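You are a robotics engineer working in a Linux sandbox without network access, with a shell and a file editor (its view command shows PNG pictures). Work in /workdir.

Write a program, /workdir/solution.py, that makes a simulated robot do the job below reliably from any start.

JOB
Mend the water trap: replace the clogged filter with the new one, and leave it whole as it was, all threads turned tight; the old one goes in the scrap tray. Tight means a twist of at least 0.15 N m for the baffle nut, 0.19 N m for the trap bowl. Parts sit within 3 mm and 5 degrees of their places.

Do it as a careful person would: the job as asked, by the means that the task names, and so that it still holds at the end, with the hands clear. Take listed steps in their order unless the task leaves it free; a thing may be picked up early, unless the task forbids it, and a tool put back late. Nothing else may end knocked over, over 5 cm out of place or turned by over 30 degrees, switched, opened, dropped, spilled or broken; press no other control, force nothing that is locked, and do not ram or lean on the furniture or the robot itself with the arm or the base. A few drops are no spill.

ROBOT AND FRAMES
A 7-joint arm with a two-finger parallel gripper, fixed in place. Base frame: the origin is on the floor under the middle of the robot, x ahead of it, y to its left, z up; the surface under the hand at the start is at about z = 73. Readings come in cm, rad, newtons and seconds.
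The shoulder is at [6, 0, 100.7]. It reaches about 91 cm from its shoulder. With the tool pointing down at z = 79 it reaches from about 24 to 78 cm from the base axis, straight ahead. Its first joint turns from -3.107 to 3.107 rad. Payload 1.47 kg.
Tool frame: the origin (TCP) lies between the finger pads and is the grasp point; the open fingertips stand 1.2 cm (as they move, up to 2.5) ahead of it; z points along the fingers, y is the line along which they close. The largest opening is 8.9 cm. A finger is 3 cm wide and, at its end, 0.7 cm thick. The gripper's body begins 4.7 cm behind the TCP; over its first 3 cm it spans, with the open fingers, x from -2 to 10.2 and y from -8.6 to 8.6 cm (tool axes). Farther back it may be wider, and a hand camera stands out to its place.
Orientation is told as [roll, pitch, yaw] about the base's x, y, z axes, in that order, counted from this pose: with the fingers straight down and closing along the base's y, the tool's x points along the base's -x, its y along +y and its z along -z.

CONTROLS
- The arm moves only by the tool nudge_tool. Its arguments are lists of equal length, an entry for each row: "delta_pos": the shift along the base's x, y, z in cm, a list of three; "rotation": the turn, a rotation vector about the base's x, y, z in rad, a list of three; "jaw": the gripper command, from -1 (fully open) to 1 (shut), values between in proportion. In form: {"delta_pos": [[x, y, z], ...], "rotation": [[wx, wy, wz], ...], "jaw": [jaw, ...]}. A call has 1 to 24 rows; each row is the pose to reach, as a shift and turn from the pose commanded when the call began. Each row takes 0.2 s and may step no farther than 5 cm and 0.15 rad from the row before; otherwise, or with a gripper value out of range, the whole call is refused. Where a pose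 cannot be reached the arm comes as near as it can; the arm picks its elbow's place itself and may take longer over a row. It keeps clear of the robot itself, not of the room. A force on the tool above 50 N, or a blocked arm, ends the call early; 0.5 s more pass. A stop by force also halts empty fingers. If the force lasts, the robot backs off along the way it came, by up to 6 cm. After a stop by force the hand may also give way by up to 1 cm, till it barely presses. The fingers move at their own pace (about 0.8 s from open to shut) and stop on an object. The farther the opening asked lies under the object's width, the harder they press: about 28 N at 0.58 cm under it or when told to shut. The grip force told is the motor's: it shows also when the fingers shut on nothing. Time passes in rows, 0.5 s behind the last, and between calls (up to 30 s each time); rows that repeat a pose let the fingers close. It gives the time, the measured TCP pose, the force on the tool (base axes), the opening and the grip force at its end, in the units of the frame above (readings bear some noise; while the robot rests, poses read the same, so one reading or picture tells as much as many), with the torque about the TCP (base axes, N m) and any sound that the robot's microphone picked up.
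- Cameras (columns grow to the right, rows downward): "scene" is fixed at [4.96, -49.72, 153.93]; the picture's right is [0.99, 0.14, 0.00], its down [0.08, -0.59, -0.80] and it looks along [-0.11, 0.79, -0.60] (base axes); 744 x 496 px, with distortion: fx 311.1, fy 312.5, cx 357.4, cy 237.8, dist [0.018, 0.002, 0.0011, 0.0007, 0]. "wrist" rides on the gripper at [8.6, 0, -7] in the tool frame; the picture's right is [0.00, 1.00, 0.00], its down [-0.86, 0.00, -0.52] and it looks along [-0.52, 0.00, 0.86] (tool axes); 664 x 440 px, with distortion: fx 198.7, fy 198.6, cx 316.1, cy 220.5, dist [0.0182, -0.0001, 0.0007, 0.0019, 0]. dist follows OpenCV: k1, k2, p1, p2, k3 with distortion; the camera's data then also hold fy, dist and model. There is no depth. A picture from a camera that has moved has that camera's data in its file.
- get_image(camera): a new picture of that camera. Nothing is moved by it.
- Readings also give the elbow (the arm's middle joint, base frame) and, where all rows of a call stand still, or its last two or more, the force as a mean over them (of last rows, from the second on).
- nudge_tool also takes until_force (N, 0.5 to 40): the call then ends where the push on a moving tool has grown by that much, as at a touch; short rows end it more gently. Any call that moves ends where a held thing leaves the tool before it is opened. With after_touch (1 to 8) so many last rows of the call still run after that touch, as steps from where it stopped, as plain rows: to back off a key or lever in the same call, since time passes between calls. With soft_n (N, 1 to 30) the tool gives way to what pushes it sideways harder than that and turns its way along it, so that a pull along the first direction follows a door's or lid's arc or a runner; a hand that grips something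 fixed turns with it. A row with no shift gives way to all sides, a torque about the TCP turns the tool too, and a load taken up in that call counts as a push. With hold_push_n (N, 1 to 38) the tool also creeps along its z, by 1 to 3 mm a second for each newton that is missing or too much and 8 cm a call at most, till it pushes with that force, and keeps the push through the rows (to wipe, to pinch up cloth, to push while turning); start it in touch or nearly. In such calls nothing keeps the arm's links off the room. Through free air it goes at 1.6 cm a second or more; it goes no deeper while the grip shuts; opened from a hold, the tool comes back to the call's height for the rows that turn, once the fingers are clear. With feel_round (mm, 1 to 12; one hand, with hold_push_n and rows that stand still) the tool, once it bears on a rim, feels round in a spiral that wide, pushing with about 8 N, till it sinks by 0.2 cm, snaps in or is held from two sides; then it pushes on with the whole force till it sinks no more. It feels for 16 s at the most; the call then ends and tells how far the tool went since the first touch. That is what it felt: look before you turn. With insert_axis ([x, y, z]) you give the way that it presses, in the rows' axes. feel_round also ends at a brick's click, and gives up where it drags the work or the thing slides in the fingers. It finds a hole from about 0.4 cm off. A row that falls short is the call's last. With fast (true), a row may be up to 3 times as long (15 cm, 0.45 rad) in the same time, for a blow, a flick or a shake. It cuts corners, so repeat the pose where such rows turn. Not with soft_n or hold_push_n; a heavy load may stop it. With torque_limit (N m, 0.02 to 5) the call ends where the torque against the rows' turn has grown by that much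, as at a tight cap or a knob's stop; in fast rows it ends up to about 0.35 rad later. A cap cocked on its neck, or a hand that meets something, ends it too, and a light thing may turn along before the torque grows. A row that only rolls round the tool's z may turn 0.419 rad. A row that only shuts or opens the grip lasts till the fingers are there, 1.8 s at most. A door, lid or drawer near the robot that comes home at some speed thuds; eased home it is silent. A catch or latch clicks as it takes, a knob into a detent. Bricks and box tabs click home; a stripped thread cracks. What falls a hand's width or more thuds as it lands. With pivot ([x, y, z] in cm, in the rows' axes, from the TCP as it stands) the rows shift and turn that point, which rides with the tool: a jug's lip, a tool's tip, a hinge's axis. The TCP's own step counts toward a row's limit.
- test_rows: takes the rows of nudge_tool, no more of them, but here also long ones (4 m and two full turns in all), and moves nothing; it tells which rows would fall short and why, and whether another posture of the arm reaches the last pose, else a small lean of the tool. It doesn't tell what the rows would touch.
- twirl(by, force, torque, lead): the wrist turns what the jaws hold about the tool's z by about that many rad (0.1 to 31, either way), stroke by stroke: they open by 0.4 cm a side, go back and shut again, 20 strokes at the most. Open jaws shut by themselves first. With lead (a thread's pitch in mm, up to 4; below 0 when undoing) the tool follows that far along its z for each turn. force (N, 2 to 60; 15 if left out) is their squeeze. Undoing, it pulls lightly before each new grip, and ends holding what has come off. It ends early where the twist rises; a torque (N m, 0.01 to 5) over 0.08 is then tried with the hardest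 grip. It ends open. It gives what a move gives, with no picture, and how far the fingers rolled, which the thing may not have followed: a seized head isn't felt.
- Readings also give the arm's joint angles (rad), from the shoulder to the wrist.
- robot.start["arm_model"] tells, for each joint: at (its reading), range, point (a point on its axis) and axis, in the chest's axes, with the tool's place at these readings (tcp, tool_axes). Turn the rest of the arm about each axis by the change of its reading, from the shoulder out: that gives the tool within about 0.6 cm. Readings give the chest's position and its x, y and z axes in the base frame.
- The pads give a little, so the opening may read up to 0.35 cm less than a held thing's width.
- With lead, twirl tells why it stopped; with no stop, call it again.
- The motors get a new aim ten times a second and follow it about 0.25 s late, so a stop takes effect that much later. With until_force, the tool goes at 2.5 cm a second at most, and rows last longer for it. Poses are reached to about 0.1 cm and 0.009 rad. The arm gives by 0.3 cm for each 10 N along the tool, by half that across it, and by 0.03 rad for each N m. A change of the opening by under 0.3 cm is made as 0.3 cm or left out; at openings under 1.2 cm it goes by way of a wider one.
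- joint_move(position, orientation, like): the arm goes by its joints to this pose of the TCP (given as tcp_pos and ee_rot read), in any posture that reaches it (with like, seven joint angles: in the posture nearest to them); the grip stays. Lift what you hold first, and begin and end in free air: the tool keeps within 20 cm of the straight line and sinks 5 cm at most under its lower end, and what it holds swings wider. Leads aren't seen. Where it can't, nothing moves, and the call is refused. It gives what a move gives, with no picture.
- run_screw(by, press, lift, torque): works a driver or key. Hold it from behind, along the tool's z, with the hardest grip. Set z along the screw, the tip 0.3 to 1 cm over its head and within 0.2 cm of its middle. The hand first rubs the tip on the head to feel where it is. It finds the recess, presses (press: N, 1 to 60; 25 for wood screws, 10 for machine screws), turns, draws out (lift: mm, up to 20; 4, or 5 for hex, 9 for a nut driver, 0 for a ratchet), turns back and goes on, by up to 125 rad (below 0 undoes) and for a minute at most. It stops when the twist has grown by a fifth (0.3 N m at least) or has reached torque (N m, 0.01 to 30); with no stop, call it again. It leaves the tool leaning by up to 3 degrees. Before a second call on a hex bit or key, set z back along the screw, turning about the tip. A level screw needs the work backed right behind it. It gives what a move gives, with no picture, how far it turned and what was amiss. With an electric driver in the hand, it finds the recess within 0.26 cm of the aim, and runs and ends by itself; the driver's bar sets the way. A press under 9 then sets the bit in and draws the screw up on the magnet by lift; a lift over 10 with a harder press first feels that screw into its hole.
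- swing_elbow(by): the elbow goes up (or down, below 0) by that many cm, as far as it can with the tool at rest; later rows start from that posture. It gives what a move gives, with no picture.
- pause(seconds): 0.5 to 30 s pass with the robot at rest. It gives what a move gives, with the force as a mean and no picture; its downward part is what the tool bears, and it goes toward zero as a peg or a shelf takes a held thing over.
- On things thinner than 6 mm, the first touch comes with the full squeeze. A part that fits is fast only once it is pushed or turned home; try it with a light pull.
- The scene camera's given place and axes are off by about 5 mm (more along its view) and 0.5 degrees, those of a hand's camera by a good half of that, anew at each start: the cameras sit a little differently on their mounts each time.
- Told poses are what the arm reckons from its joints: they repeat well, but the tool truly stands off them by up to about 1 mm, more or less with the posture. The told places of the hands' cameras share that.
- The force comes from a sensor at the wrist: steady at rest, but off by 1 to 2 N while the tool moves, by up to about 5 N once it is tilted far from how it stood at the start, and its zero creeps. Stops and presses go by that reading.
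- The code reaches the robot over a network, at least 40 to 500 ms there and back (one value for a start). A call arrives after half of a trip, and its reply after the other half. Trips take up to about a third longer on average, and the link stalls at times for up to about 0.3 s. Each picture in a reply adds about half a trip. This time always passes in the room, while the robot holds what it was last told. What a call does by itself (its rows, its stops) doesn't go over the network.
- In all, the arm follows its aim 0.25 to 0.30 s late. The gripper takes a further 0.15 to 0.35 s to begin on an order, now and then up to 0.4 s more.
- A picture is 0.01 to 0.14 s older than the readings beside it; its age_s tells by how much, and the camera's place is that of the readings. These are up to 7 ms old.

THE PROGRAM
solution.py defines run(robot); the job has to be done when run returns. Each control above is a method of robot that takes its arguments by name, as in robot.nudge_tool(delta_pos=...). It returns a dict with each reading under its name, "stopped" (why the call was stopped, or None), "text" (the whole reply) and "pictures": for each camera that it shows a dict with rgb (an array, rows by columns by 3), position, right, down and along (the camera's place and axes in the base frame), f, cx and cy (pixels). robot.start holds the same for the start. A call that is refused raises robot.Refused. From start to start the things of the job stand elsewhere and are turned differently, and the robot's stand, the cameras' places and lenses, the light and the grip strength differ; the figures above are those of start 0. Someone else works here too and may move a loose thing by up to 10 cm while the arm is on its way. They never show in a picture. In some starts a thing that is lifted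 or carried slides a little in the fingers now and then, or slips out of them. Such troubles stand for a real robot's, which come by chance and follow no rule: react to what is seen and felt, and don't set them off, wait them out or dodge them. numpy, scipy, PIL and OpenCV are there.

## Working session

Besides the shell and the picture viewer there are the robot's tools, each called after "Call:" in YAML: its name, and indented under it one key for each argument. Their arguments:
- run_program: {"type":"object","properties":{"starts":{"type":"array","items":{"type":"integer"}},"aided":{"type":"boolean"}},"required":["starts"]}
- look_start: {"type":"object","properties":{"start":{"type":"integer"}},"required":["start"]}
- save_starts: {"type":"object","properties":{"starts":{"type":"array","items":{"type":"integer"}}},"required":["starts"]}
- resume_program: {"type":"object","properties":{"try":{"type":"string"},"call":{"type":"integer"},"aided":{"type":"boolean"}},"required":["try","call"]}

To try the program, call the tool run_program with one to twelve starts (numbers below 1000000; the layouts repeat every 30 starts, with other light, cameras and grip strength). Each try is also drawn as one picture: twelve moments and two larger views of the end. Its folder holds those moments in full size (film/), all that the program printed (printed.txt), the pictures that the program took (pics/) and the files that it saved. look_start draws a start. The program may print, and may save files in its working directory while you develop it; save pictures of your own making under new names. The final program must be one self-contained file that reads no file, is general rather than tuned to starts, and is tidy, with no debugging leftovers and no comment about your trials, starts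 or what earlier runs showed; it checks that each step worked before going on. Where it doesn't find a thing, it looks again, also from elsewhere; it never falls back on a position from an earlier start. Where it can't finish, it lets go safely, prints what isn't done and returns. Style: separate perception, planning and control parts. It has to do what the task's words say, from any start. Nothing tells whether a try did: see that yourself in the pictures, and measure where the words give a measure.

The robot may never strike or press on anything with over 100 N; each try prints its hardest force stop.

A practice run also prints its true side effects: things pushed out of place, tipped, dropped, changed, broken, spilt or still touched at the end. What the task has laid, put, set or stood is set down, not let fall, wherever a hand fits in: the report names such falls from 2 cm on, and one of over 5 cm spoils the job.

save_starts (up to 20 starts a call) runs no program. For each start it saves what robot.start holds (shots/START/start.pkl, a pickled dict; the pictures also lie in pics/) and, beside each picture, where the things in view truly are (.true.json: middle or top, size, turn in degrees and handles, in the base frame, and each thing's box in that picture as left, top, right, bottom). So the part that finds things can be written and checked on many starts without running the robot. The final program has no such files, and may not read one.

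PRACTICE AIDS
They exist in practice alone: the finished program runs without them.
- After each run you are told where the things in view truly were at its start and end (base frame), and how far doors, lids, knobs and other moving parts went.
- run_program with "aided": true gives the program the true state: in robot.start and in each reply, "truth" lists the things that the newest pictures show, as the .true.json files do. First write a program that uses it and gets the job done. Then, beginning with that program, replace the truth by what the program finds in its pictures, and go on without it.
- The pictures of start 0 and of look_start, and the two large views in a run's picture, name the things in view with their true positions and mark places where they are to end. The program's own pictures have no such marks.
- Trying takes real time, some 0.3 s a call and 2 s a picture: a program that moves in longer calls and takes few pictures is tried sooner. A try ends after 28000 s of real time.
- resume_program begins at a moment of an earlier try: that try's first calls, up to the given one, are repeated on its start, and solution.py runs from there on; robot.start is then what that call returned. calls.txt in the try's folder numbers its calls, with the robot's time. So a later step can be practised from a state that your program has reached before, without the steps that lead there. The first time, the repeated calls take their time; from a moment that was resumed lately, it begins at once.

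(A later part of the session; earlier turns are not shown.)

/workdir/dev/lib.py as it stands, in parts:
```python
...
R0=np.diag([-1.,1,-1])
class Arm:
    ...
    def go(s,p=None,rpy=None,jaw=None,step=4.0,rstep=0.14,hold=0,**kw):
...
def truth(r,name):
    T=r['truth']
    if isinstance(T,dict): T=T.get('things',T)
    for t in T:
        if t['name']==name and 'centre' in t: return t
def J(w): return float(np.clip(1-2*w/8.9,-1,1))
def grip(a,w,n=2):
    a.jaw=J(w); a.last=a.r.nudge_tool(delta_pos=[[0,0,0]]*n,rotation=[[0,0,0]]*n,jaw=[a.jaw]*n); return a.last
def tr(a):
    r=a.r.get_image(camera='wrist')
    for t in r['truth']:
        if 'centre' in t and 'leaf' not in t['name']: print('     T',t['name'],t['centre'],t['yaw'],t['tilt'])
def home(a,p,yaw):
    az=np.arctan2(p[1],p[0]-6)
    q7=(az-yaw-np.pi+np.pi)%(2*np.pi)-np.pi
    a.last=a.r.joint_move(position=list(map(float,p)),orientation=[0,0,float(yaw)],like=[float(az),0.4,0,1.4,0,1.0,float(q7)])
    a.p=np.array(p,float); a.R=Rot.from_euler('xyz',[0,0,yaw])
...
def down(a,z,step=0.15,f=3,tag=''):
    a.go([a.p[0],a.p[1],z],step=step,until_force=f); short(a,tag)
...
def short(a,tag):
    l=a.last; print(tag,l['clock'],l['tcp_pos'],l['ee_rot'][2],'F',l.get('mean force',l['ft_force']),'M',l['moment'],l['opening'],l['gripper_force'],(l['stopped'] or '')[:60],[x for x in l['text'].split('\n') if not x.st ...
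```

Call:
resume_program:
  try: "runs/009_start27"
  call: 338
  aided: true

```text
start 27: the program ran to its end; ended at 998 s after 55 calls; force stops 0; side effects: none; picture: runs/010_start27/film.png
truly, at the start (base frame, cm): new filter middle [54.5, 18.1, 74.7], turned -36.0 degrees; baffle nut middle [64.0, 15.0, 83.3], turned -90.0 degrees; trap bowl middle [64.0, 15.0, 82.8], turned -90.0 degrees; bowl guard middle [64.0, 15.0, 81.0], turned -90.0 degrees; clogged filter middle [64.0, 15.0, 80.9], turned -90.0 degrees; scrap tray top [46.7, 10.6, 73.4], turned 88.0 degrees; scrap tray middle [46.7, 10.6, 74.1], turned 88.0 degrees; water trap leaflet middle [77.9, -15.7, 86.3], turned -80.0 degrees
truly, at the end (base frame, cm): new filter middle [64.0, 15.1, 80.9], turned 46.0 degrees; baffle nut middle [64.0, 15.0, 83.3], turned -177.0 degrees; trap bowl middle [64.0, 15.0, 82.8], turned 8.0 degrees; bowl guard middle [64.0, 15.0, 81.0], turned -88.0 degrees; clogged filter middle [46.7, 10.6, 75.1], turned -90.0 degrees; scrap tray top [46.7, 10.6, 73.4], turned 88.0 degrees; scrap tray middle [46.7, 10.6, 74.1], turned 88.0 degrees; water trap leaflet middle [77.9, -15.7, 86.3], turned -80.0 degrees
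.02] M [-0.01, -0.05, 0.01] 5.59 27.3  
pull 964.0 [63.9, 14.93, 85.43] -1.534 F [-0.27, 0.2, -0.98] M [-0.02, -0.04, 0.01] 5.59 27.6  
     T new filter [64.0, 15.1, 80.9] 46.0 0
     T baffle nut [64.0, 15.0, 83.3] -177.0 0
     T trap bowl [64.0, 15.0, 82.8] 8.0 0
     T bowl guard [63.9, 15.0, 83.0] -88.0 0
     T clogged filter [46.7, 10.6, 75.1] -90.0 0
     T scrap tray [46.7, 10.6, 74.1] 88.0 0
touch 968.4 [63.96, 14.94, 83.7] -1.534 F [0.6, 0.3, -0.9] M [-0.03, -0.1, 0.02] 5.59 27.9 stopped in row 15: the force on the tool changed by as much  
touch 975.6 [64.0, 15.01, 86.93] -1.534 F [-0.1, 0.0, 0.6] M [-0.01, -0.02, 0.01] 4.99 0.0 stopped in row 10: the force on the tool changed by as much  
push 976.8 [64.02, 15.02, 86.92] -1.534 F [-0.52, -0.12, 2.68] M [-0.01, 0.06, 0.02] 5.04 0.9  
push 978.0 [64.02, 15.02, 86.91] -1.534 F [-0.45, 0.09, 5.07] M [-0.01, 0.07, 0.01] 5.04 0.8  
push 979.2 [64.04, 15.02, 86.9] -1.534 F [-1.44, -0.16, 7.87] M [-0.05, 0.14, 0.0] 5.07 1.8  
push 980.3 [64.08, 15.01, 86.91] -1.534 F [-2.88, -0.54, 10.71] M [-0.02, 0.24, 0.01] 5.12 2.2  
push 982.1 [64.06, 15.09, 86.95] -1.534 F [-4.2, -1.32, 13.89] M [-0.06, 0.28, 0.01] 4.76 6.0  
push 983.3 [64.07, 15.09, 86.95] -1.534 F [-6.81, -1.55, 17.16] M [-0.09, 0.32, 0.02] 4.76 6.0  
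push 984.5 [64.09, 15.09, 86.93] -1.534 F [-8.04, -1.91, 19.95] M [-0.1, 0.45, 0.02] 4.81 6.7  
push 985.6 [64.11, 15.1, 86.92] -1.534 F [-9.37, -2.27, 22.93] M [-0.12, 0.54, 0.02] 4.84 7.9  
push 986.8 [64.11, 15.1, 86.91] -1.534 F [-9.07, -1.86, 25.25] M [-0.1, 0.61, 0.01] 4.84 8.6  
push 988.0 [64.13, 15.1, 86.88] -1.532 F [-10.08, -2.15, 27.91] M [-0.14, 0.68, 0.02] 4.89 9.7  
push 989.1 [64.12, 15.05, 86.82] -1.532 F [-10.51, -2.59, 28.97] M [-0.13, 0.8, 0.03] 4.89 9.2  ['heard: snap']
push 990.3 [64.13, 15.05, 86.81] -1.532 F [-11.61, -3.53, 32.68] M [-0.16, 0.93, 0.06] 4.91 10.5  
push 991.5 [64.15, 15.05, 86.8] -1.532 F [-12.11, -2.94, 34.2] M [-0.13, 0.99, 0.03] 4.97 11.4  
push 992.7 [64.15, 15.05, 86.8] -1.532 F [-12.42, -4.01, 36.95] M [-0.19, 1.08, 0.06] 4.97 11.8  
touch 995.8 [63.97, 14.98, 86.83] -1.532 F [-0.3, -0.1, 0.3] M [0.0, -0.05, 0.02] 5.04 0.5 stopped in row 9: the force on the tool changed by as much a 
     T new filter [64.0, 15.1, 80.9] 46.0 0
     T baffle nut [64.0, 15.0, 83.3] -177.0 0
     T trap bowl [64.0, 15.0, 82.8] 8.0 0
     T bowl guard [64.0, 15.0, 81.0] -88.0 0
     T clogged filter [46.7, 10.6, 75.1] -90.0 0
     T scrap tray [46.7, 10.6, 74.1] 88.0 0
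```

```bash
cd /workdir; grep -E "^[a-z]|T bowl" runs/010_start27/printed.txt | cut -c1-150; cat > dev/e8.py <<'E'
def run(robot):
    a=Arm(robot); a.jaw=J(4.2)
    a.go([55,15,100]); home(a,[55,15,100],-1.57)
    y=np.radians(-178+22.5+90)
    a.go([64,15,90],[0,0,y]); a.go([64,15,85.45]); grip(a,0); short(a,'grip')
    for k in range(8):
        a.go(rpy=Rot.from_euler('z',0.02)*a.R,hold=2); short(a,'undo')
    a.go(rpy=Rot.from_euler('z',0.5)*a.R,hold=2); short(a,'undo'); tr(a)
    a.go(rpy=Rot.from_euler('z',-1.5)*a.R,rstep=0.1,torque_limit=0.08); short(a,'lim')
    for k in range(36):
        a.go(rpy=Rot.from_euler('z',-0.02)*a.R,hold=2); short(a,'do')
        if k%6==5: tr(a)
    grip(a,4.2); a.go([64,15,92])
E
cat dev/lib.py dev/e8.py > solution.py
```

```text
touch 931.7 [64.03, 15.02, 86.94] -1.534 F [-0.5, 0.1, 0.5] M [-0.03, -0.06, 0.02] 4.99 0.3 stopped in row 8: the force on the tool changed by as much
push 932.8 [64.08, 15.03, 86.92] -1.534 F [-1.3, -0.15, 4.04] M [-0.03, 0.03, 0.02] 5.04 1.4  
push 934.0 [64.11, 15.04, 86.92] -1.532 F [-1.87, -0.08, 7.91] M [-0.02, 0.1, 0.01] 5.07 1.7  
push 935.2 [64.16, 15.05, 86.9] -1.532 F [-3.69, -0.57, 12.22] M [-0.03, 0.24, 0.01] 5.12 3.0  
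push 937.0 [64.09, 15.05, 86.95] -1.532 F [-6.74, -1.25, 16.88] M [-0.09, 0.37, 0.01] 4.81 5.3  
push 938.3 [64.11, 15.06, 86.93] -1.532 F [-8.51, -1.95, 21.56] M [-0.09, 0.49, 0.02] 4.84 6.9  
push 939.5 [64.14, 15.06, 86.9] -1.532 F [-10.11, -2.42, 25.92] M [-0.12, 0.65, 0.03] 4.89 8.6  
push 940.6 [64.12, 15.05, 86.79] -1.531 F [-11.94, -3.12, 29.1] M [-0.12, 0.77, 0.05] 4.97 10.5  ['heard: snap']
push 941.8 [64.14, 15.05, 86.78] -1.531 F [-12.9, -3.27, 32.41] M [-0.15, 0.88, 0.05] 4.99 11.1  
push 943.0 [64.16, 15.05, 86.77] -1.53 F [-14.32, -3.77, 36.6] M [-0.17, 1.05, 0.06] 5.04 11.9  
     T bowl guard [64.0, 15.0, 81.0] -88.0 0
touch 945.9 [64.07, 15.03, 86.88] -1.532 F [0.6, 0.3, 0.0] M [0.0, -0.07, 0.03] 4.76 4.8 stopped in row 8: the force on the tool changed by as much a 
grip 952.0 [64.05, 14.96, 83.43] -1.534 F [2.44, 0.41, -0.34] M [-0.02, -0.02, 0.04] 5.59 27.9  
pull 953.2 [64.05, 14.96, 83.43] -1.534 F [5.22, 0.83, -3.41] M [0.01, -0.06, 0.05] 5.59 27.6  
pull 954.4 [64.05, 14.96, 83.43] -1.534 F [7.03, 1.28, -6.57] M [0.02, -0.13, 0.03] 5.59 27.8  
pull 955.5 [64.05, 14.96, 83.43] -1.534 F [8.8, 1.75, -9.69] M [0.01, -0.18, 0.03] 5.59 27.6  
pull 956.9 [64.05, 14.96, 83.43] -1.534 F [10.48, 2.23, -12.74] M [0.04, -0.25, 0.04] 5.59 27.6  
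pull 958.0 [64.05, 14.96, 83.43] -1.534 F [12.52, 2.8, -16.03] M [0.07, -0.27, 0.04] 5.59 27.3  
pull 959.2 [64.05, 14.96, 83.44] -1.534 F [14.54, 3.29, -19.19] M [0.07, -0.25, 0.04] 5.59 27.4  
pull 960.5 [63.91, 14.92, 84.81] -1.534 F [1.31, 0.35, -1.27] M [-0.01, -0.03, 0.01] 5.59 27.6  ['heard: pop']
pull 961.7 [63.91, 14.91, 84.98] -1.534 F [0.09, 0.23, -0.99] M [-0.03, -0.05, 0.0] 5.59 27.9  
pull 962.9 [63.92, 14.92, 85.17] -1.534 F [-0.19, 0.07, -1.02] M [-0.01, -0.05, 0.01] 5.59 27.3  
pull 964.0 [63.9, 14.93, 85.43] -1.534 F [-0.27, 0.2, -0.98] M [-0.02, -0.04, 0.01] 5.59 27.6  
     T bowl guard [63.9, 15.0, 83.0] -88.0 0
touch 968.4 [63.96, 14.94, 83.7] -1.534 F [0.6, 0.3, -0.9] M [-0.03, -0.1, 0.02] 5.59 27.9 stopped in row 15: the force on the tool changed by as much
touch 975.6 [64.0, 15.01, 86.93] -1.534 F [-0.1, 0.0, 0.6] M [-0.01, -0.02, 0.01] 4.99 0.0 stopped in row 10: the force on the tool changed by as much
push 976.8 [64.02, 15.02, 86.92] -1.534 F [-0.52, -0.12, 2.68] M [-0.01, 0.06, 0.02] 5.04 0.9  
push 978.0 [64.02, 15.02, 86.91] -1.534 F [-0.45, 0.09, 5.07] M [-0.01, 0.07, 0.01] 5.04 0.8  
push 979.2 [64.04, 15.02, 86.9] -1.534 F [-1.44, -0.16, 7.87] M [-0.05, 0.14, 0.0] 5.07 1.8  
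push 980.3 [64.08, 15.01, 86.91] -1.534 F [-2.88, -0.54, 10.71] M [-0.02, 0.24, 0.01] 5.12 2.2  
push 982.1 [64.06, 15.09, 86.95] -1.534 F [-4.2, -1.32, 13.89] M [-0.06, 0.28, 0.01] 4.76 6.0  
push 983.3 [64.07, 15.09, 86.95] -1.534 F [-6.81, -1.55, 17.16] M [-0.09, 0.32, 0.02] 4.76 6.0  
push 984.5 [64.09, 15.09, 86.93] -1.534 F [-8.04, -1.91, 19.95] M [-0.1, 0.45, 0.02] 4.81 6.7  
push 985.6 [64.11, 15.1, 86.92] -1.534 F [-9.37, -2.27, 22.93] M [-0.12, 0.54, 0.02] 4.84 7.9  
push 986.8 [64.11, 15.1, 86.91] -1.534 F [-9.07, -1.86, 25.25] M [-0.1, 0.61, 0.01] 4.84 8.6  
push 988.0 [64.13, 15.1, 86.88] -1.532 F [-10.08, -2.15, 27.91] M [-0.14, 0.68, 0.02] 4.89 9.7  
push 989.1 [64.12, 15.05, 86.82] -1.532 F [-10.51, -2.59, 28.97] M [-0.13, 0.8, 0.03] 4.89 9.2  ['heard: snap']
push 990.3 [64.13, 15.05, 86.81] -1.532 F [-11.61, -3.53, 32.68] M [-0.16, 0.93, 0.06] 4.91 10.5  
push 991.5 [64.15, 15.05, 86.8] -1.532 F [-12.11, -2.94, 34.2] M [-0.13, 0.99, 0.03] 4.97 11.4  
push 992.7 [64.15, 15.05, 86.8] -1.532 F [-12.42, -4.01, 36.95] M [-0.19, 1.08, 0.06] 4.97 11.8  
touch 995.8 [63.97, 14.98, 86.83] -1.532 F [-0.3, -0.1, 0.3] M [0.0, -0.05, 0.02] 5.04 0.5 stopped in row 9: the force on the tool changed by as much 
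     T bowl guard [64.0, 15.0, 81.0] -88.0 0
```

Call:
resume_program:
  try: "runs/008_start27"
  call: 216
  aided: true

```text
start 27: the program ran to its end; ended at 781 s after 60 calls; force stops 0; side effects: none; picture: runs/011_start27/film.png
truly, at the start (base frame, cm): new filter middle [54.5, 18.1, 74.7], turned -36.0 degrees; baffle nut middle [64.0, 15.0, 83.3], turned -90.0 degrees; trap bowl middle [64.0, 15.0, 82.8], turned -90.0 degrees; bowl guard middle [64.0, 15.0, 81.0], turned -90.0 degrees; clogged filter middle [64.0, 15.0, 80.9], turned -90.0 degrees; scrap tray top [46.7, 10.6, 73.4], turned 88.0 degrees; scrap tray middle [46.7, 10.6, 74.1], turned 88.0 degrees; water trap leaflet middle [77.9, -15.7, 86.3], turned -80.0 degrees
truly, at the end (base frame, cm): new filter middle [64.0, 15.1, 80.9], turned 46.0 degrees; baffle nut middle [64.0, 15.0, 83.3], turned 172.0 degrees; trap bowl middle [64.0, 39.1, 77.8], turned -82.0 degrees; bowl guard middle [58.0, 27.7, 76.6], turned -90.0 degrees; clogged filter middle [46.7, 10.6, 75.1], turned -90.0 degrees; scrap tray top [46.7, 10.6, 73.4], turned 88.0 degrees; scrap tray middle [46.7, 10.6, 74.1], turned 88.0 degrees; water trap leaflet middle [77.9, -15.7, 86.3], turned -80.0 degrees
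o 757.1 [64.07, 15.05, 85.39] -1.375 F [-0.1, 0.15, 0.14] M [-0.1, -0.32, 0.36] 2.47 27.6  
do 758.3 [64.07, 15.05, 85.39] -1.391 F [-0.08, 0.17, 0.14] M [-0.03, -0.13, 0.36] 2.47 27.6  
do 759.5 [64.07, 15.06, 85.38] -1.419 F [-0.24, 0.06, 0.19] M [0.05, 0.21, 0.39] 2.47 28.1  
do 761.4 [64.07, 15.07, 85.39] -1.438 F [0.71, 0.46, -0.42] M [-0.02, -0.21, 0.37] 2.52 28.2  
do 762.6 [64.06, 15.08, 85.39] -1.454 F [0.92, 0.09, -3.05] M [-0.05, -0.13, 0.42] 2.52 27.6  
do 763.7 [64.06, 15.08, 85.4] -1.478 F [-0.64, 0.78, -3.19] M [0.03, -0.13, 0.34] 2.52 27.7  
     T new filter [64.0, 15.1, 80.9] 46.0 0
     T baffle nut [64.0, 15.0, 83.3] 173.0 0
     T trap bowl [64.0, 39.1, 77.8] -82.0 0
     T bowl guard [58.0, 27.7, 76.6] -90.0 0
     T clogged filter [46.7, 10.6, 75.1] -90.0 0
     T scrap tray [46.7, 10.6, 74.1] 88.0 0
do 765.0 [64.06, 15.08, 85.41] -1.498 F [0.0, 0.35, -3.89] M [0.01, 0.06, 0.43] 2.52 27.8  
do 766.2 [64.07, 15.07, 85.41] -1.518 F [-1.07, -0.09, -1.68] M [-0.04, -0.17, 0.31] 2.55 27.9  
do 767.3 [64.07, 15.07, 85.41] -1.536 F [-0.44, 0.14, -1.12] M [-0.07, -0.22, 0.34] 2.55 28.1  
do 768.5 [64.07, 15.08, 85.42] -1.559 F [-0.27, 0.23, -0.99] M [-0.02, -0.16, 0.37] 2.55 27.7  
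do 769.7 [64.07, 15.07, 85.42] -1.578 F [2.36, 1.17, -1.68] M [0.05, -0.15, 0.3] 2.55 28.1  
do 770.9 [64.07, 15.07, 85.43] -1.599 F [0.42, 0.33, -0.72] M [0.01, 0.16, 0.29] 2.55 27.9  
     T new filter [64.0, 15.1, 80.9] 46.0 0
     T baffle nut [64.0, 15.0, 83.3] 172.0 0
     T trap bowl [64.0, 39.1, 77.8] -82.0 0
     T bowl guard [58.0, 27.7, 76.6] -90.0 0
     T clogged filter [46.7, 10.6, 75.1] -90.0 0
     T scrap tray [46.7, 10.6, 74.1] 88.0 0
do 772.1 [64.08, 15.08, 85.43] -1.618 F [0.22, 0.32, -0.81] M [-0.03, -0.26, 0.24] 2.6 28.3  
do 773.3 [64.07, 15.07, 85.44] -1.639 F [2.52, 1.03, -1.53] M [-0.02, -0.23, 0.29] 2.6 27.6  
do 774.5 [64.07, 15.08, 85.44] -1.66 F [0.61, 0.28, -0.81] M [-0.01, 0.04, 0.33] 2.6 28.2  
do 775.6 [64.06, 15.06, 85.43] -1.681 F [2.66, 0.95, -1.55] M [0.0, -0.03, 0.28] 2.6 27.3  
do 776.8 [64.06, 15.05, 85.43] -1.7 F [3.01, 1.19, -1.46] M [-0.01, 0.12, 0.23] 2.6 28.3  
do 778.0 [64.08, 15.07, 85.44] -1.721 F [0.95, 0.78, -0.8] M [-0.01, -0.11, 0.17] 2.6 27.8  
     T new filter [64.0, 15.1, 80.9] 46.0 0
     T baffle nut [64.0, 15.0, 83.3] 172.0 0
     T trap bowl [64.0, 39.1, 77.8] -82.0 0
     T bowl guard [58.0, 27.7, 76.6] -90.0 0
     T clogged filter [46.7, 10.6, 75.1] -90.0 0
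     T scrap tray [46.7, 10.6, 74.1] 88.0 0
```

```bash
cd /workdir; grep -E "^[a-z]|T baffle" runs/011_start27/printed.txt | cut -c1-150
```

```text
grip 721.4 [64.06, 15.01, 85.42] -1.143 F [1.71, 0.88, -0.17] M [-0.1, -0.2, -0.02] 2.39 28.0  
undo 722.5 [64.06, 15.01, 85.42] -1.131 F [2.75, 1.82, -0.05] M [-0.13, -0.04, -0.24] 2.39 28.1  
undo 723.7 [64.06, 15.01, 85.42] -1.106 F [3.28, 2.11, 0.13] M [-0.01, -0.34, -0.03] 2.39 27.6  
undo 724.9 [64.06, 15.01, 85.42] -1.088 F [2.9, 2.1, 0.04] M [0.05, 0.08, -0.22] 2.39 27.8  
undo 726.0 [64.06, 15.01, 85.42] -1.064 F [3.41, 2.35, 0.07] M [0.21, -0.36, 0.01] 2.39 27.9  
undo 727.2 [64.06, 15.01, 85.42] -1.047 F [3.08, 2.19, 0.11] M [0.11, -0.01, -0.13] 2.39 27.6  
undo 728.4 [64.06, 15.01, 85.42] -1.023 F [3.62, 2.37, 0.13] M [0.18, -0.25, -0.1] 2.39 28.0  
undo 729.6 [64.06, 15.01, 85.42] -1.005 F [3.4, 2.2, 0.17] M [0.04, 0.05, -0.06] 2.39 27.8  
undo 730.7 [64.06, 15.01, 85.42] -0.986 F [3.81, 2.3, 0.07] M [-0.24, -0.04, 0.03] 2.39 28.2  
undo 732.5 [64.06, 15.0, 85.43] -0.487 F [3.35, 1.93, -0.08] M [0.05, -0.21, -0.01] 2.39 27.9  
     T baffle nut [64.0, 15.0, 83.4] -141.0 0
lim 734.5 [64.06, 15.01, 85.42] -1.009 F [0.9, 1.2, -0.2] M [0.2, -0.34, -0.01] 2.39 27.7 stopped in row 7: the torque grew by the amount asked; the c
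do 735.7 [64.06, 15.02, 85.42] -1.022 F [0.27, 0.61, 0.46] M [-0.21, 0.02, 0.07] 2.39 27.9  
do 736.9 [64.06, 15.02, 85.42] -1.044 F [-0.1, 0.34, 0.44] M [-0.2, -0.01, 0.09] 2.39 28.6  
do 738.0 [64.06, 15.02, 85.42] -1.062 F [-0.17, 0.3, 0.4] M [-0.1, 0.17, 0.07] 2.39 28.4  
do 739.2 [64.07, 15.02, 85.42] -1.082 F [-0.15, 0.21, 0.37] M [0.05, -0.28, 0.17] 2.39 28.0  
do 740.4 [64.07, 15.02, 85.41] -1.101 F [-0.2, 0.16, 0.45] M [-0.1, 0.26, 0.17] 2.39 28.2  
do 741.5 [64.07, 15.02, 85.41] -1.124 F [-0.18, 0.12, 0.5] M [-0.11, 0.25, 0.17] 2.39 28.6  
     T baffle nut [64.0, 15.0, 83.3] -176.0 0
do 742.8 [64.07, 15.02, 85.41] -1.142 F [-0.24, 0.06, 0.54] M [-0.15, -0.03, 0.15] 2.39 27.5  
do 744.0 [64.07, 15.02, 85.41] -1.161 F [-0.15, 0.13, 0.45] M [-0.09, 0.29, 0.17] 2.39 27.5  
do 745.2 [64.07, 15.02, 85.41] -1.176 F [-0.15, 0.04, 0.44] M [-0.07, 0.32, 0.22] 2.39 28.3  
do 746.4 [64.07, 15.02, 85.41] -1.196 F [-0.13, -0.04, 0.47] M [-0.02, 0.25, 0.28] 2.39 27.9  
do 747.5 [64.07, 15.02, 85.41] -1.215 F [-0.25, 0.04, 0.5] M [-0.02, 0.22, 0.29] 2.39 27.7  
do 748.7 [64.07, 15.02, 85.4] -1.236 F [-0.14, -0.18, 0.37] M [-0.03, 0.28, 0.35] 2.44 27.5  
     T baffle nut [64.0, 15.0, 83.3] 178.0 0
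do 750.0 [64.07, 15.02, 85.4] -1.257 F [-0.24, -0.26, 0.27] M [-0.03, -0.26, 0.3] 2.44 28.3  
do 751.2 [64.07, 15.02, 85.4] -1.276 F [-0.01, -0.24, 0.29] M [0.02, 0.25, 0.37] 2.44 28.1  
do 752.3 [64.07, 15.03, 85.4] -1.295 F [0.05, -0.21, 0.23] M [0.01, 0.15, 0.36] 2.44 27.9  
do 753.5 [64.07, 15.03, 85.4] -1.318 F [-0.01, -0.15, 0.32] M [-0.01, 0.29, 0.33] 2.44 27.4  
do 754.7 [64.07, 15.03, 85.39] -1.333 F [-0.1, 0.02, 0.34] M [-0.05, -0.34, 0.46] 2.44 27.8  
do 755.9 [64.07, 15.04, 85.39] -1.355 F [-0.03, 0.1, 0.1] M [-0.04, 0.01, 0.52] 2.44 27.4  
     T baffle nut [64.0, 15.0, 83.3] 174.0 0
do 757.1 [64.07, 15.05, 85.39] -1.375 F [-0.1, 0.15, 0.14] M [-0.1, -0.32, 0.36] 2.47 27.6  
do 758.3 [64.07, 15.05, 85.39] -1.391 F [-0.08, 0.17, 0.14] M [-0.03, -0.13, 0.36] 2.47 27.6  
do 759.5 [64.07, 15.06, 85.38] -1.419 F [-0.24, 0.06, 0.19] M [0.05, 0.21, 0.39] 2.47 28.1  
do 761.4 [64.07, 15.07, 85.39] -1.438 F [0.71, 0.46, -0.42] M [-0.02, -0.21, 0.37] 2.52 28.2  
do 762.6 [64.06, 15.08, 85.39] -1.454 F [0.92, 0.09, -3.05] M [-0.05, -0.13, 0.42] 2.52 27.6  
do 763.7 [64.06, 15.08, 85.4] -1.478 F [-0.64, 0.78, -3.19] M [0.03, -0.13, 0.34] 2.52 27.7  
     T baffle nut [64.0, 15.0, 83.3] 173.0 0
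do 765.0 [64.06, 15.08, 85.41] -1.498 F [0.0, 0.35, -3.89] M [0.01, 0.06, 0.43] 2.52 27.8  
do 766.2 [64.07, 15.07, 85.41] -1.518 F [-1.07, -0.09, -1.68] M [-0.04, -0.17, 0.31] 2.55 27.9  
do 767.3 [64.07, 15.07, 85.41] -1.536 F [-0.44, 0.14, -1.12] M [-0.07, -0.22, 0.34] 2.55 28.1  
do 768.5 [64.07, 15.08, 85.42] -1.559 F [-0.27, 0.23, -0.99] M [-0.02, -0.16, 0.37] 2.55 27.7  
do 769.7 [64.07, 15.07, 85.42] -1.578 F [2.36, 1.17, -1.68] M [0.05, -0.15, 0.3] 2.55 28.1  
do 770.9 [64.07, 15.07, 85.43] -1.599 F [0.42, 0.33, -0.72] M [0.01, 0.16, 0.29] 2.55 27.9  
     T baffle nut [64.0, 15.0, 83.3] 172.0 0
do 772.1 [64.08, 15.08, 85.43] -1.618 F [0.22, 0.32, -0.81] M [-0.03, -0.26, 0.24] 2.6 28.3  
do 773.3 [64.07, 15.07, 85.44] -1.639 F [2.52, 1.03, -1.53] M [-0.02, -0.23, 0.29] 2.6 27.6  
do 774.5 [64.07, 15.08, 85.44] -1.66 F [0.61, 0.28, -0.81] M [-0.01, 0.04, 0.33] 2.6 28.2  
do 775.6 [64.06, 15.06, 85.43] -1.681 F [2.66, 0.95, -1.55] M [0.0, -0.03, 0.28] 2.6 27.3  
do 776.8 [64.06, 15.05, 85.43] -1.7 F [3.01, 1.19, -1.46] M [-0.01, 0.12, 0.23] 2.6 28.3  
do 778.0 [64.08, 15.07, 85.44] -1.721 F [0.95, 0.78, -0.8] M [-0.01, -0.11, 0.17] 2.6 27.8  
     T baffle nut [64.0, 15.0, 83.3] 172.0 0
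```

```bash
cd /workdir; grep -n -E "^(17[0-9]|18[0-9]|19[0-3]) " runs/008_start27/calls.txt | cut -d: -f2 | tr '\n' ';'; cat > dev/e9.py <<'E'
def tl(a,n):
    t=truth(a.last,n); return (t['centre'],t['yaw'],t['tilt']) if t else None
def run(robot):
    a=Arm(robot); a.jaw=J(5)
    c=np.array([64,15.]); Y=[0,0,-1.57]
    a.go([54.5,18.1,90],[0,0,-3.0],jaw=J(4.5)); a.go([54.5,18.1,77.3]); grip(a,0)
    a.go([54.5,18.1,89]); a.go([c[0],c[1],89],Y)
    def camchk():
        w=robot.get_image(camera='wrist')['pictures']['wrist']; d=a.last; R=Rot.from_euler('xyz',d['ee_rot']).as_matrix()@R0
        print('cam',np.round(R.T@(w['position']-d['tcp_pos']),3),np.round(R.T@w['along'],4))
    camchk()
    for dx,dy in [(0.1,0),(0.2,0),(0,0.2),(0.3,0),(0,-0.3),(0,0)]:
        a.go([64+dx,15+dy,87.9]); down(a,82.5,0.3,4,tag=f'filter {dx} {dy}'); print('   ',tl(a,'new filter'))
        if dx or dy: a.go([64+dx,15+dy,88.5],step=1)
    grip(a,4.2); a.go(a.p+[0,0,8]); camchk()
    y=np.radians(177+22.5-270)
    a.go([49.7,29.1,90],[0,0,y]); a.go([49.7,29.1,75.95]); camchk(); grip(a,0); a.go([49.7,29.1,88]); 
    a.go([c[0],c[1],88]); camchk()
    for dx,dy in [(0.3,0),(0,0.3),(0.2,0),(0,0.2),(0.15,0),(0,-0.15),(0.1,0),(0,0)]:
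        a.go([64+dx,15+dy,87],[0,0,y]); down(a,85,0.1,3,tag=f'nut {dx} {dy}'); print('   ',tl(a,'baffle nut'))
        z=a.p[2]
        a.go(a.p+[0,0,-0.25],hold=2); short(a,'  push')
        a.go(a.p+[0,0,-0.03],[0,0,y-1.5],rstep=0.3,hold=2); short(a,'  turn'); print('   ',tl(a,'baffle nut'))
        a.go([a.p[0],a.p[1],z+0.3],hold=2); short(a,'  pull')
        if a.last['mean force'][2]<-1.5:
            a.go([a.p[0],a.p[1],z+0.1],[0,0,y+0.6],rstep=0.3)
        a.go([a.p[0],a.p[1],87],step=0.3,until_force=5); short(a,'  up')
    down(a,85,0.1,3); grip(a,4.2); a.go(a.p+[0,0,5])
E
cat dev/lib.py dev/e9.py > solution.py
```

```text
170 498.3 s nudge_tool;171 499.5 s nudge_tool;172 502.5 s nudge_tool;173 503.2 s nudge_tool;174 503.3 s get_image;175 503.6 s get_image;176 508.3 s nudge_tool;177 508.3 s get_image;178 509.9 s nudge_tool;179 511.1 s nudge_tool;180 511.1 s get_image;181 511.2 s get_image;182 514.5 s nudge_tool;183 516.7 s nudge_tool;184 518.7 s nudge_tool;185 520.0 s nudge_tool;186 520.1 s get_image;187 521.9 s nudge_tool;188 522.7 s nudge_tool;189 522.7 s get_image;190 525.6 s nudge_tool;191 525.7 s get_image;192 525.8 s get_image;193 545.5 s twirl;
```

Call:
resume_program:
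  try: "runs/007_start27"
  call: 167
  aided: true

```text
start 27: the program ran to its end; ended at 633 s after 92 calls; force stops 0; side effects: none; picture: runs/012_start27/film.png
truly, at the start (base frame, cm): new filter middle [54.5, 18.1, 74.7], turned -36.0 degrees; baffle nut middle [64.0, 15.0, 83.3], turned -90.0 degrees; trap bowl middle [64.0, 15.0, 82.8], turned -90.0 degrees; bowl guard middle [64.0, 15.0, 81.0], turned -90.0 degrees; clogged filter middle [64.0, 15.0, 80.9], turned -90.0 degrees; scrap tray top [46.7, 10.6, 73.4], turned 88.0 degrees; scrap tray middle [46.7, 10.6, 74.1], turned 88.0 degrees; water trap leaflet middle [77.9, -15.7, 86.3], turned -80.0 degrees
truly, at the end (base frame, cm): new filter middle [64.0, 15.0, 80.9], turned 47.0 degrees; baffle nut middle [64.0, 15.0, 83.8], turned -149.0 degrees; trap bowl middle [64.0, 39.1, 77.8], turned -82.0 degrees; bowl guard middle [58.0, 27.7, 76.6], turned -90.0 degrees; clogged filter middle [46.7, 10.6, 75.1], turned -90.0 degrees; scrap tray top [46.7, 10.6, 73.4], turned 88.0 degrees; scrap tray middle [46.7, 10.6, 74.1], turned 88.0 degrees; water trap leaflet middle [77.9, -15.7, 86.3], turned -80.0 degrees
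 M [0.16, 0.17, -0.01] 2.39 27.7  
    ([64.0, 15.0, 83.8], 92.0, 0)
  pull 593.3 [64.16, 15.05, 85.84] -2.725 F [-2.06, -4.37, -10.39] M [0.01, 0.03, 0.02] 2.39 28.0  
  up 596.5 [64.01, 15.08, 85.9] -0.635 F [-4.8, -3.4, -6.3] M [-0.09, 0.05, 0.01] 2.39 28.1 stopped in row 2: the force on the tool changed by as much a 
nut 0 -0.15 600.0 [64.05, 15.07, 85.9] -1.223 F [-4.8, 0.6, -6.0] M [-0.04, 0.03, 0.01] 2.39 28.1 stopped in row 7: the force on the tool changed by as much a 
    ([64.0, 15.0, 83.8], 177.0, 0)
  push 601.1 [64.05, 15.08, 85.9] -1.222 F [-7.54, 0.65, -2.63] M [0.05, 0.11, 0.02] 2.39 27.6  
  turn 603.3 [64.15, 15.06, 85.89] -2.724 F [-4.33, 0.19, -4.16] M [0.23, 0.05, -0.01] 2.39 28.0  
    ([64.0, 15.0, 83.8], 91.0, 0)
  pull 604.5 [64.15, 15.05, 85.89] -2.733 F [0.54, 2.5, -10.42] M [0.22, 0.01, -0.01] 2.39 27.8  
  up 607.6 [64.0, 15.05, 85.93] -0.625 F [-4.1, 1.5, -4.6] M [0.01, 0.0, -0.02] 2.39 27.5 stopped in row 3: the force on the tool changed by as much a 
nut 0.1 0 610.8 [64.05, 15.09, 85.92] -1.231 F [-4.4, 1.5, -4.4] M [0.01, -0.01, -0.01] 2.39 28.0 stopped in row 5: the force on the tool changed by as much a 
    ([64.0, 15.0, 83.8], 177.0, 0)
  push 612.0 [64.06, 15.08, 85.91] -1.229 F [-10.46, 1.48, -0.1] M [0.05, 0.1, -0.01] 2.39 28.0  
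  turn 613.9 [64.14, 15.05, 85.89] -2.732 F [-6.74, 1.32, -1.56] M [0.01, 0.12, -0.02] 2.39 27.7  
    ([64.0, 15.0, 83.8], 91.0, 0)
  pull 615.1 [64.14, 15.05, 85.89] -2.732 F [-2.69, 2.86, -9.02] M [0.03, -0.05, -0.01] 2.39 28.1  
  up 618.4 [64.0, 15.06, 85.92] -0.632 F [-6.0, 0.5, -3.9] M [-0.02, 0.0, -0.02] 2.39 27.4 stopped in row 3: the force on the tool changed by as much a 
nut 0 0 621.6 [64.04, 15.08, 85.91] -1.223 F [-3.3, 1.0, -4.6] M [-0.02, 0.01, 0.0] 2.39 28.2 stopped in row 5: the force on the tool changed by as much a 
    ([64.0, 15.0, 83.8], 177.0, 0)
  push 622.8 [64.04, 15.08, 85.91] -1.223 F [-5.01, 0.49, -1.38] M [-0.04, 0.06, -0.01] 2.39 27.5  
  turn 624.9 [64.11, 15.04, 85.88] -2.737 F [2.18, 0.6, 1.93] M [0.1, 0.04, -0.01] 2.39 27.9  
    ([64.0, 15.0, 83.8], 90.0, 0)
  pull 626.1 [64.1, 15.04, 85.88] -2.737 F [6.49, 1.65, -5.18] M [0.11, -0.22, 0.0] 2.39 28.1  
  up 629.2 [64.01, 15.07, 85.92] -0.632 F [-0.6, -0.2, -1.3] M [-0.01, -0.04, 0.03] 2.39 27.4 stopped in row 3: the force on the tool changed by as much a 
 630.5 [64.01, 15.07, 85.92] -0.632 F [-0.5, 0.0, -0.1] M [-0.03, -0.05, 0.03] 2.39 27.9 stopped in row 4: the force on the tool changed by as much a
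```

```bash
cd /workdir; cat runs/012_start27/printed.txt | sed 's/stopped in row/SR/; s/: the force on.*//; s/M \[[^]]*\]//' | cut -c1-120
```

```text
cam [ 8.574  0.009 -6.993] [-5.169e-01  8.000e-04  8.560e-01]
filter 0.1 0 507.9 [64.13, 14.89, 83.55] -1.576 F [-0.8, -0.2, 0.9]  2.6 27.6 SR 18
    ([64.1, 15.0, 80.9], 46.0, 0)
filter 0.2 0 512.2 [64.16, 14.95, 86.41] -1.576 F [-0.3, -0.1, -0.5]  2.6 28.0 SR 7
    ([64.1, 15.0, 83.8], 46.0, 0)
filter 0 0.2 516.2 [64.05, 15.22, 86.5] -1.574 F [0.2, -0.9, 0.9]  2.6 27.9 SR 7
    ([64.0, 15.2, 83.8], 46.0, 2)
filter 0.3 0 520.2 [64.21, 15.07, 86.48] -1.574 F [-1.0, 0.2, -0.2]  2.6 28.2 SR 7
    ([64.1, 15.1, 83.8], 46.0, 2)
filter 0 -0.3 524.2 [64.08, 14.79, 86.49] -1.573 F [-0.4, 1.1, 0.0]  2.6 27.8 SR 8
    ([64.0, 14.9, 83.8], 46.0, 1)
filter 0 0 530.1 [64.06, 14.87, 83.54] -1.573 F [0.0, 0.2, 0.6]  2.6 28.2 SR 17
    ([64.0, 15.0, 80.9], 46.0, 1)
cam [ 8.586e+00 -3.000e-03 -6.977e+00] [-0.5169  0.0009  0.856 ]
cam [ 8.547 -0.021 -6.954] [-5.166e-01  4.000e-04  8.562e-01]
cam [ 8.573e+00 -5.000e-03 -6.987e+00] [-0.5174 -0.      0.8557]
nut 0.3 0 545.3 [64.05, 15.08, 86.01] -1.231 F [-5.6, -0.2, 2.0]  2.39 28.0 SR 13
    ([64.0, 15.0, 83.8], 177.0, 0)
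  push 546.4 [64.05, 15.08, 86.0] -1.231 F [-4.95, -0.55, 5.01]  2.39 27.6  
  turn 548.4 [64.12, 15.04, 85.98] -2.728 F [-5.06, -0.92, 4.87]  2.39 28.0  
    ([64.0, 15.0, 83.8], 92.0, 0)
  pull 549.6 [64.12, 15.04, 85.98] -2.728 F [-1.47, 0.93, -6.32]  2.39 28.0  
  up 553.5 [64.02, 15.03, 85.89] -0.632 F [-3.7, 0.8, 0.0]  2.39 27.6 SR 3
nut 0 0.3 556.8 [64.03, 15.08, 85.85] -1.234 F [-5.4, -4.1, -5.2]  2.39 28.2 SR 6
    ([64.0, 15.0, 83.8], 177.0, 0)
  push 558.1 [64.04, 15.09, 85.85] -1.234 F [-9.28, -5.25, -1.36]  2.39 28.3  
  turn 560.0 [64.13, 15.06, 85.85] -2.73 F [-7.17, -6.39, -1.92]  2.39 28.5  
    ([64.0, 15.0, 83.8], 91.0, 0)
  pull 561.2 [64.13, 15.07, 85.86] -2.73 F [-3.12, -4.9, -9.39]  2.39 27.9  
  up 564.5 [64.0, 15.04, 85.9] -0.637 F [-5.2, -3.7, -5.5]  2.39 27.8 SR 3
nut 0.2 0 567.2 [64.03, 15.09, 85.89] -1.225 F [-3.5, -2.1, -5.8]  2.39 28.6 SR 3
    ([64.0, 15.0, 83.8], 177.0, 0)
  push 568.4 [64.03, 15.09, 85.89] -1.225 F [-5.15, -2.61, -2.81]  2.39 28.1  
  turn 570.6 [64.15, 15.03, 85.85] -2.731 F [-1.45, -2.79, -3.39]  2.39 27.5  
    ([64.0, 15.0, 83.8], 91.0, 0)
  pull 571.8 [64.14, 15.03, 85.85] -2.73 F [3.39, -1.29, -10.35]  2.39 27.9  
  up 574.9 [64.01, 15.06, 85.9] -0.626 F [-2.8, -1.2, -4.0]  2.39 28.0 SR 3
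nut 0 0.2 578.1 [64.04, 15.07, 85.89] -1.236 F [-1.8, -2.6, -4.2]  2.39 27.5 SR 6
    ([64.0, 15.0, 83.8], 177.0, 0)
  push 579.3 [64.04, 15.08, 85.89] -1.236 F [-5.95, -4.18, -0.15]  2.39 27.7  
  turn 581.3 [64.11, 15.03, 85.88] -2.731 F [-1.88, -4.09, -1.65]  2.39 28.0  
    ([64.0, 15.0, 83.8], 91.0, 0)
  pull 582.4 [64.11, 15.03, 85.88] -2.731 F [2.25, -2.66, -9.25]  2.39 28.1  
  up 585.8 [64.01, 15.06, 85.9] -0.63 F [-4.8, -4.7, -3.2]  2.39 28.2 SR 3
nut 0.15 0 589.0 [64.05, 15.08, 85.89] -1.231 F [-6.7, -4.3, -5.1]  2.39 27.5 SR 5
    ([64.0, 15.0, 83.8], 177.0, 0)
  push 590.1 [64.04, 15.08, 85.9] -1.231 F [-10.64, -5.64, -1.24]  2.39 27.8  
  turn 592.1 [64.15, 15.05, 85.84] -2.725 F [-6.22, -5.71, -2.57]  2.39 27.7  
    ([64.0, 15.0, 83.8], 92.0, 0)
  pull 593.3 [64.16, 15.05, 85.84] -2.725 F [-2.06, -4.37, -10.39]  2.39 28.0  
  up 596.5 [64.01, 15.08, 85.9] -0.635 F [-4.8, -3.4, -6.3]  2.39 28.1 SR 2
nut 0 -0.15 600.0 [64.05, 15.07, 85.9] -1.223 F [-4.8, 0.6, -6.0]  2.39 28.1 SR 7
    ([64.0, 15.0, 83.8], 177.0, 0)
  push 601.1 [64.05, 15.08, 85.9] -1.222 F [-7.54, 0.65, -2.63]  2.39 27.6  
  turn 603.3 [64.15, 15.06, 85.89] -2.724 F [-4.33, 0.19, -4.16]  2.39 28.0  
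    ([64.0, 15.0, 83.8], 91.0, 0)
  pull 604.5 [64.15, 15.05, 85.89] -2.733 F [0.54, 2.5, -10.42]  2.39 27.8  
  up 607.6 [64.0, 15.05, 85.93] -0.625 F [-4.1, 1.5, -4.6]  2.39 27.5 SR 3
nut 0.1 0 610.8 [64.05, 15.09, 85.92] -1.231 F [-4.4, 1.5, -4.4]  2.39 28.0 SR 5
    ([64.0, 15.0, 83.8], 177.0, 0)
  push 612.0 [64.06, 15.08, 85.91] -1.229 F [-10.46, 1.48, -0.1]  2.39 28.0  
  turn 613.9 [64.14, 15.05, 85.89] -2.732 F [-6.74, 1.32, -1.56]  2.39 27.7  
    ([64.0, 15.0, 83.8], 91.0, 0)
  pull 615.1 [64.14, 15.05, 85.89] -2.732 F [-2.69, 2.86, -9.02]  2.39 28.1  
  up 618.4 [64.0, 15.06, 85.92] -0.632 F [-6.0, 0.5, -3.9]  2.39 27.4 SR 3
nut 0 0 621.6 [64.04, 15.08, 85.91] -1.223 F [-3.3, 1.0, -4.6]  2.39 28.2 SR 5
    ([64.0, 15.0, 83.8], 177.0, 0)
  push 622.8 [64.04, 15.08, 85.91] -1.223 F [-5.01, 0.49, -1.38]  2.39 27.5  
  turn 624.9 [64.11, 15.04, 85.88] -2.737 F [2.18, 0.6, 1.93]  2.39 27.9  
    ([64.0, 15.0, 83.8], 90.0, 0)
  pull 626.1 [64.1, 15.04, 85.88] -2.737 F [6.49, 1.65, -5.18]  2.39 28.1  
  up 629.2 [64.01, 15.07, 85.92] -0.632 F [-0.6, -0.2, -1.3]  2.39 27.4 SR 3
 630.5 [64.01, 15.07, 85.92] -0.632 F [-0.5, 0.0, -0.1]  2.39 27.9 SR 4
```

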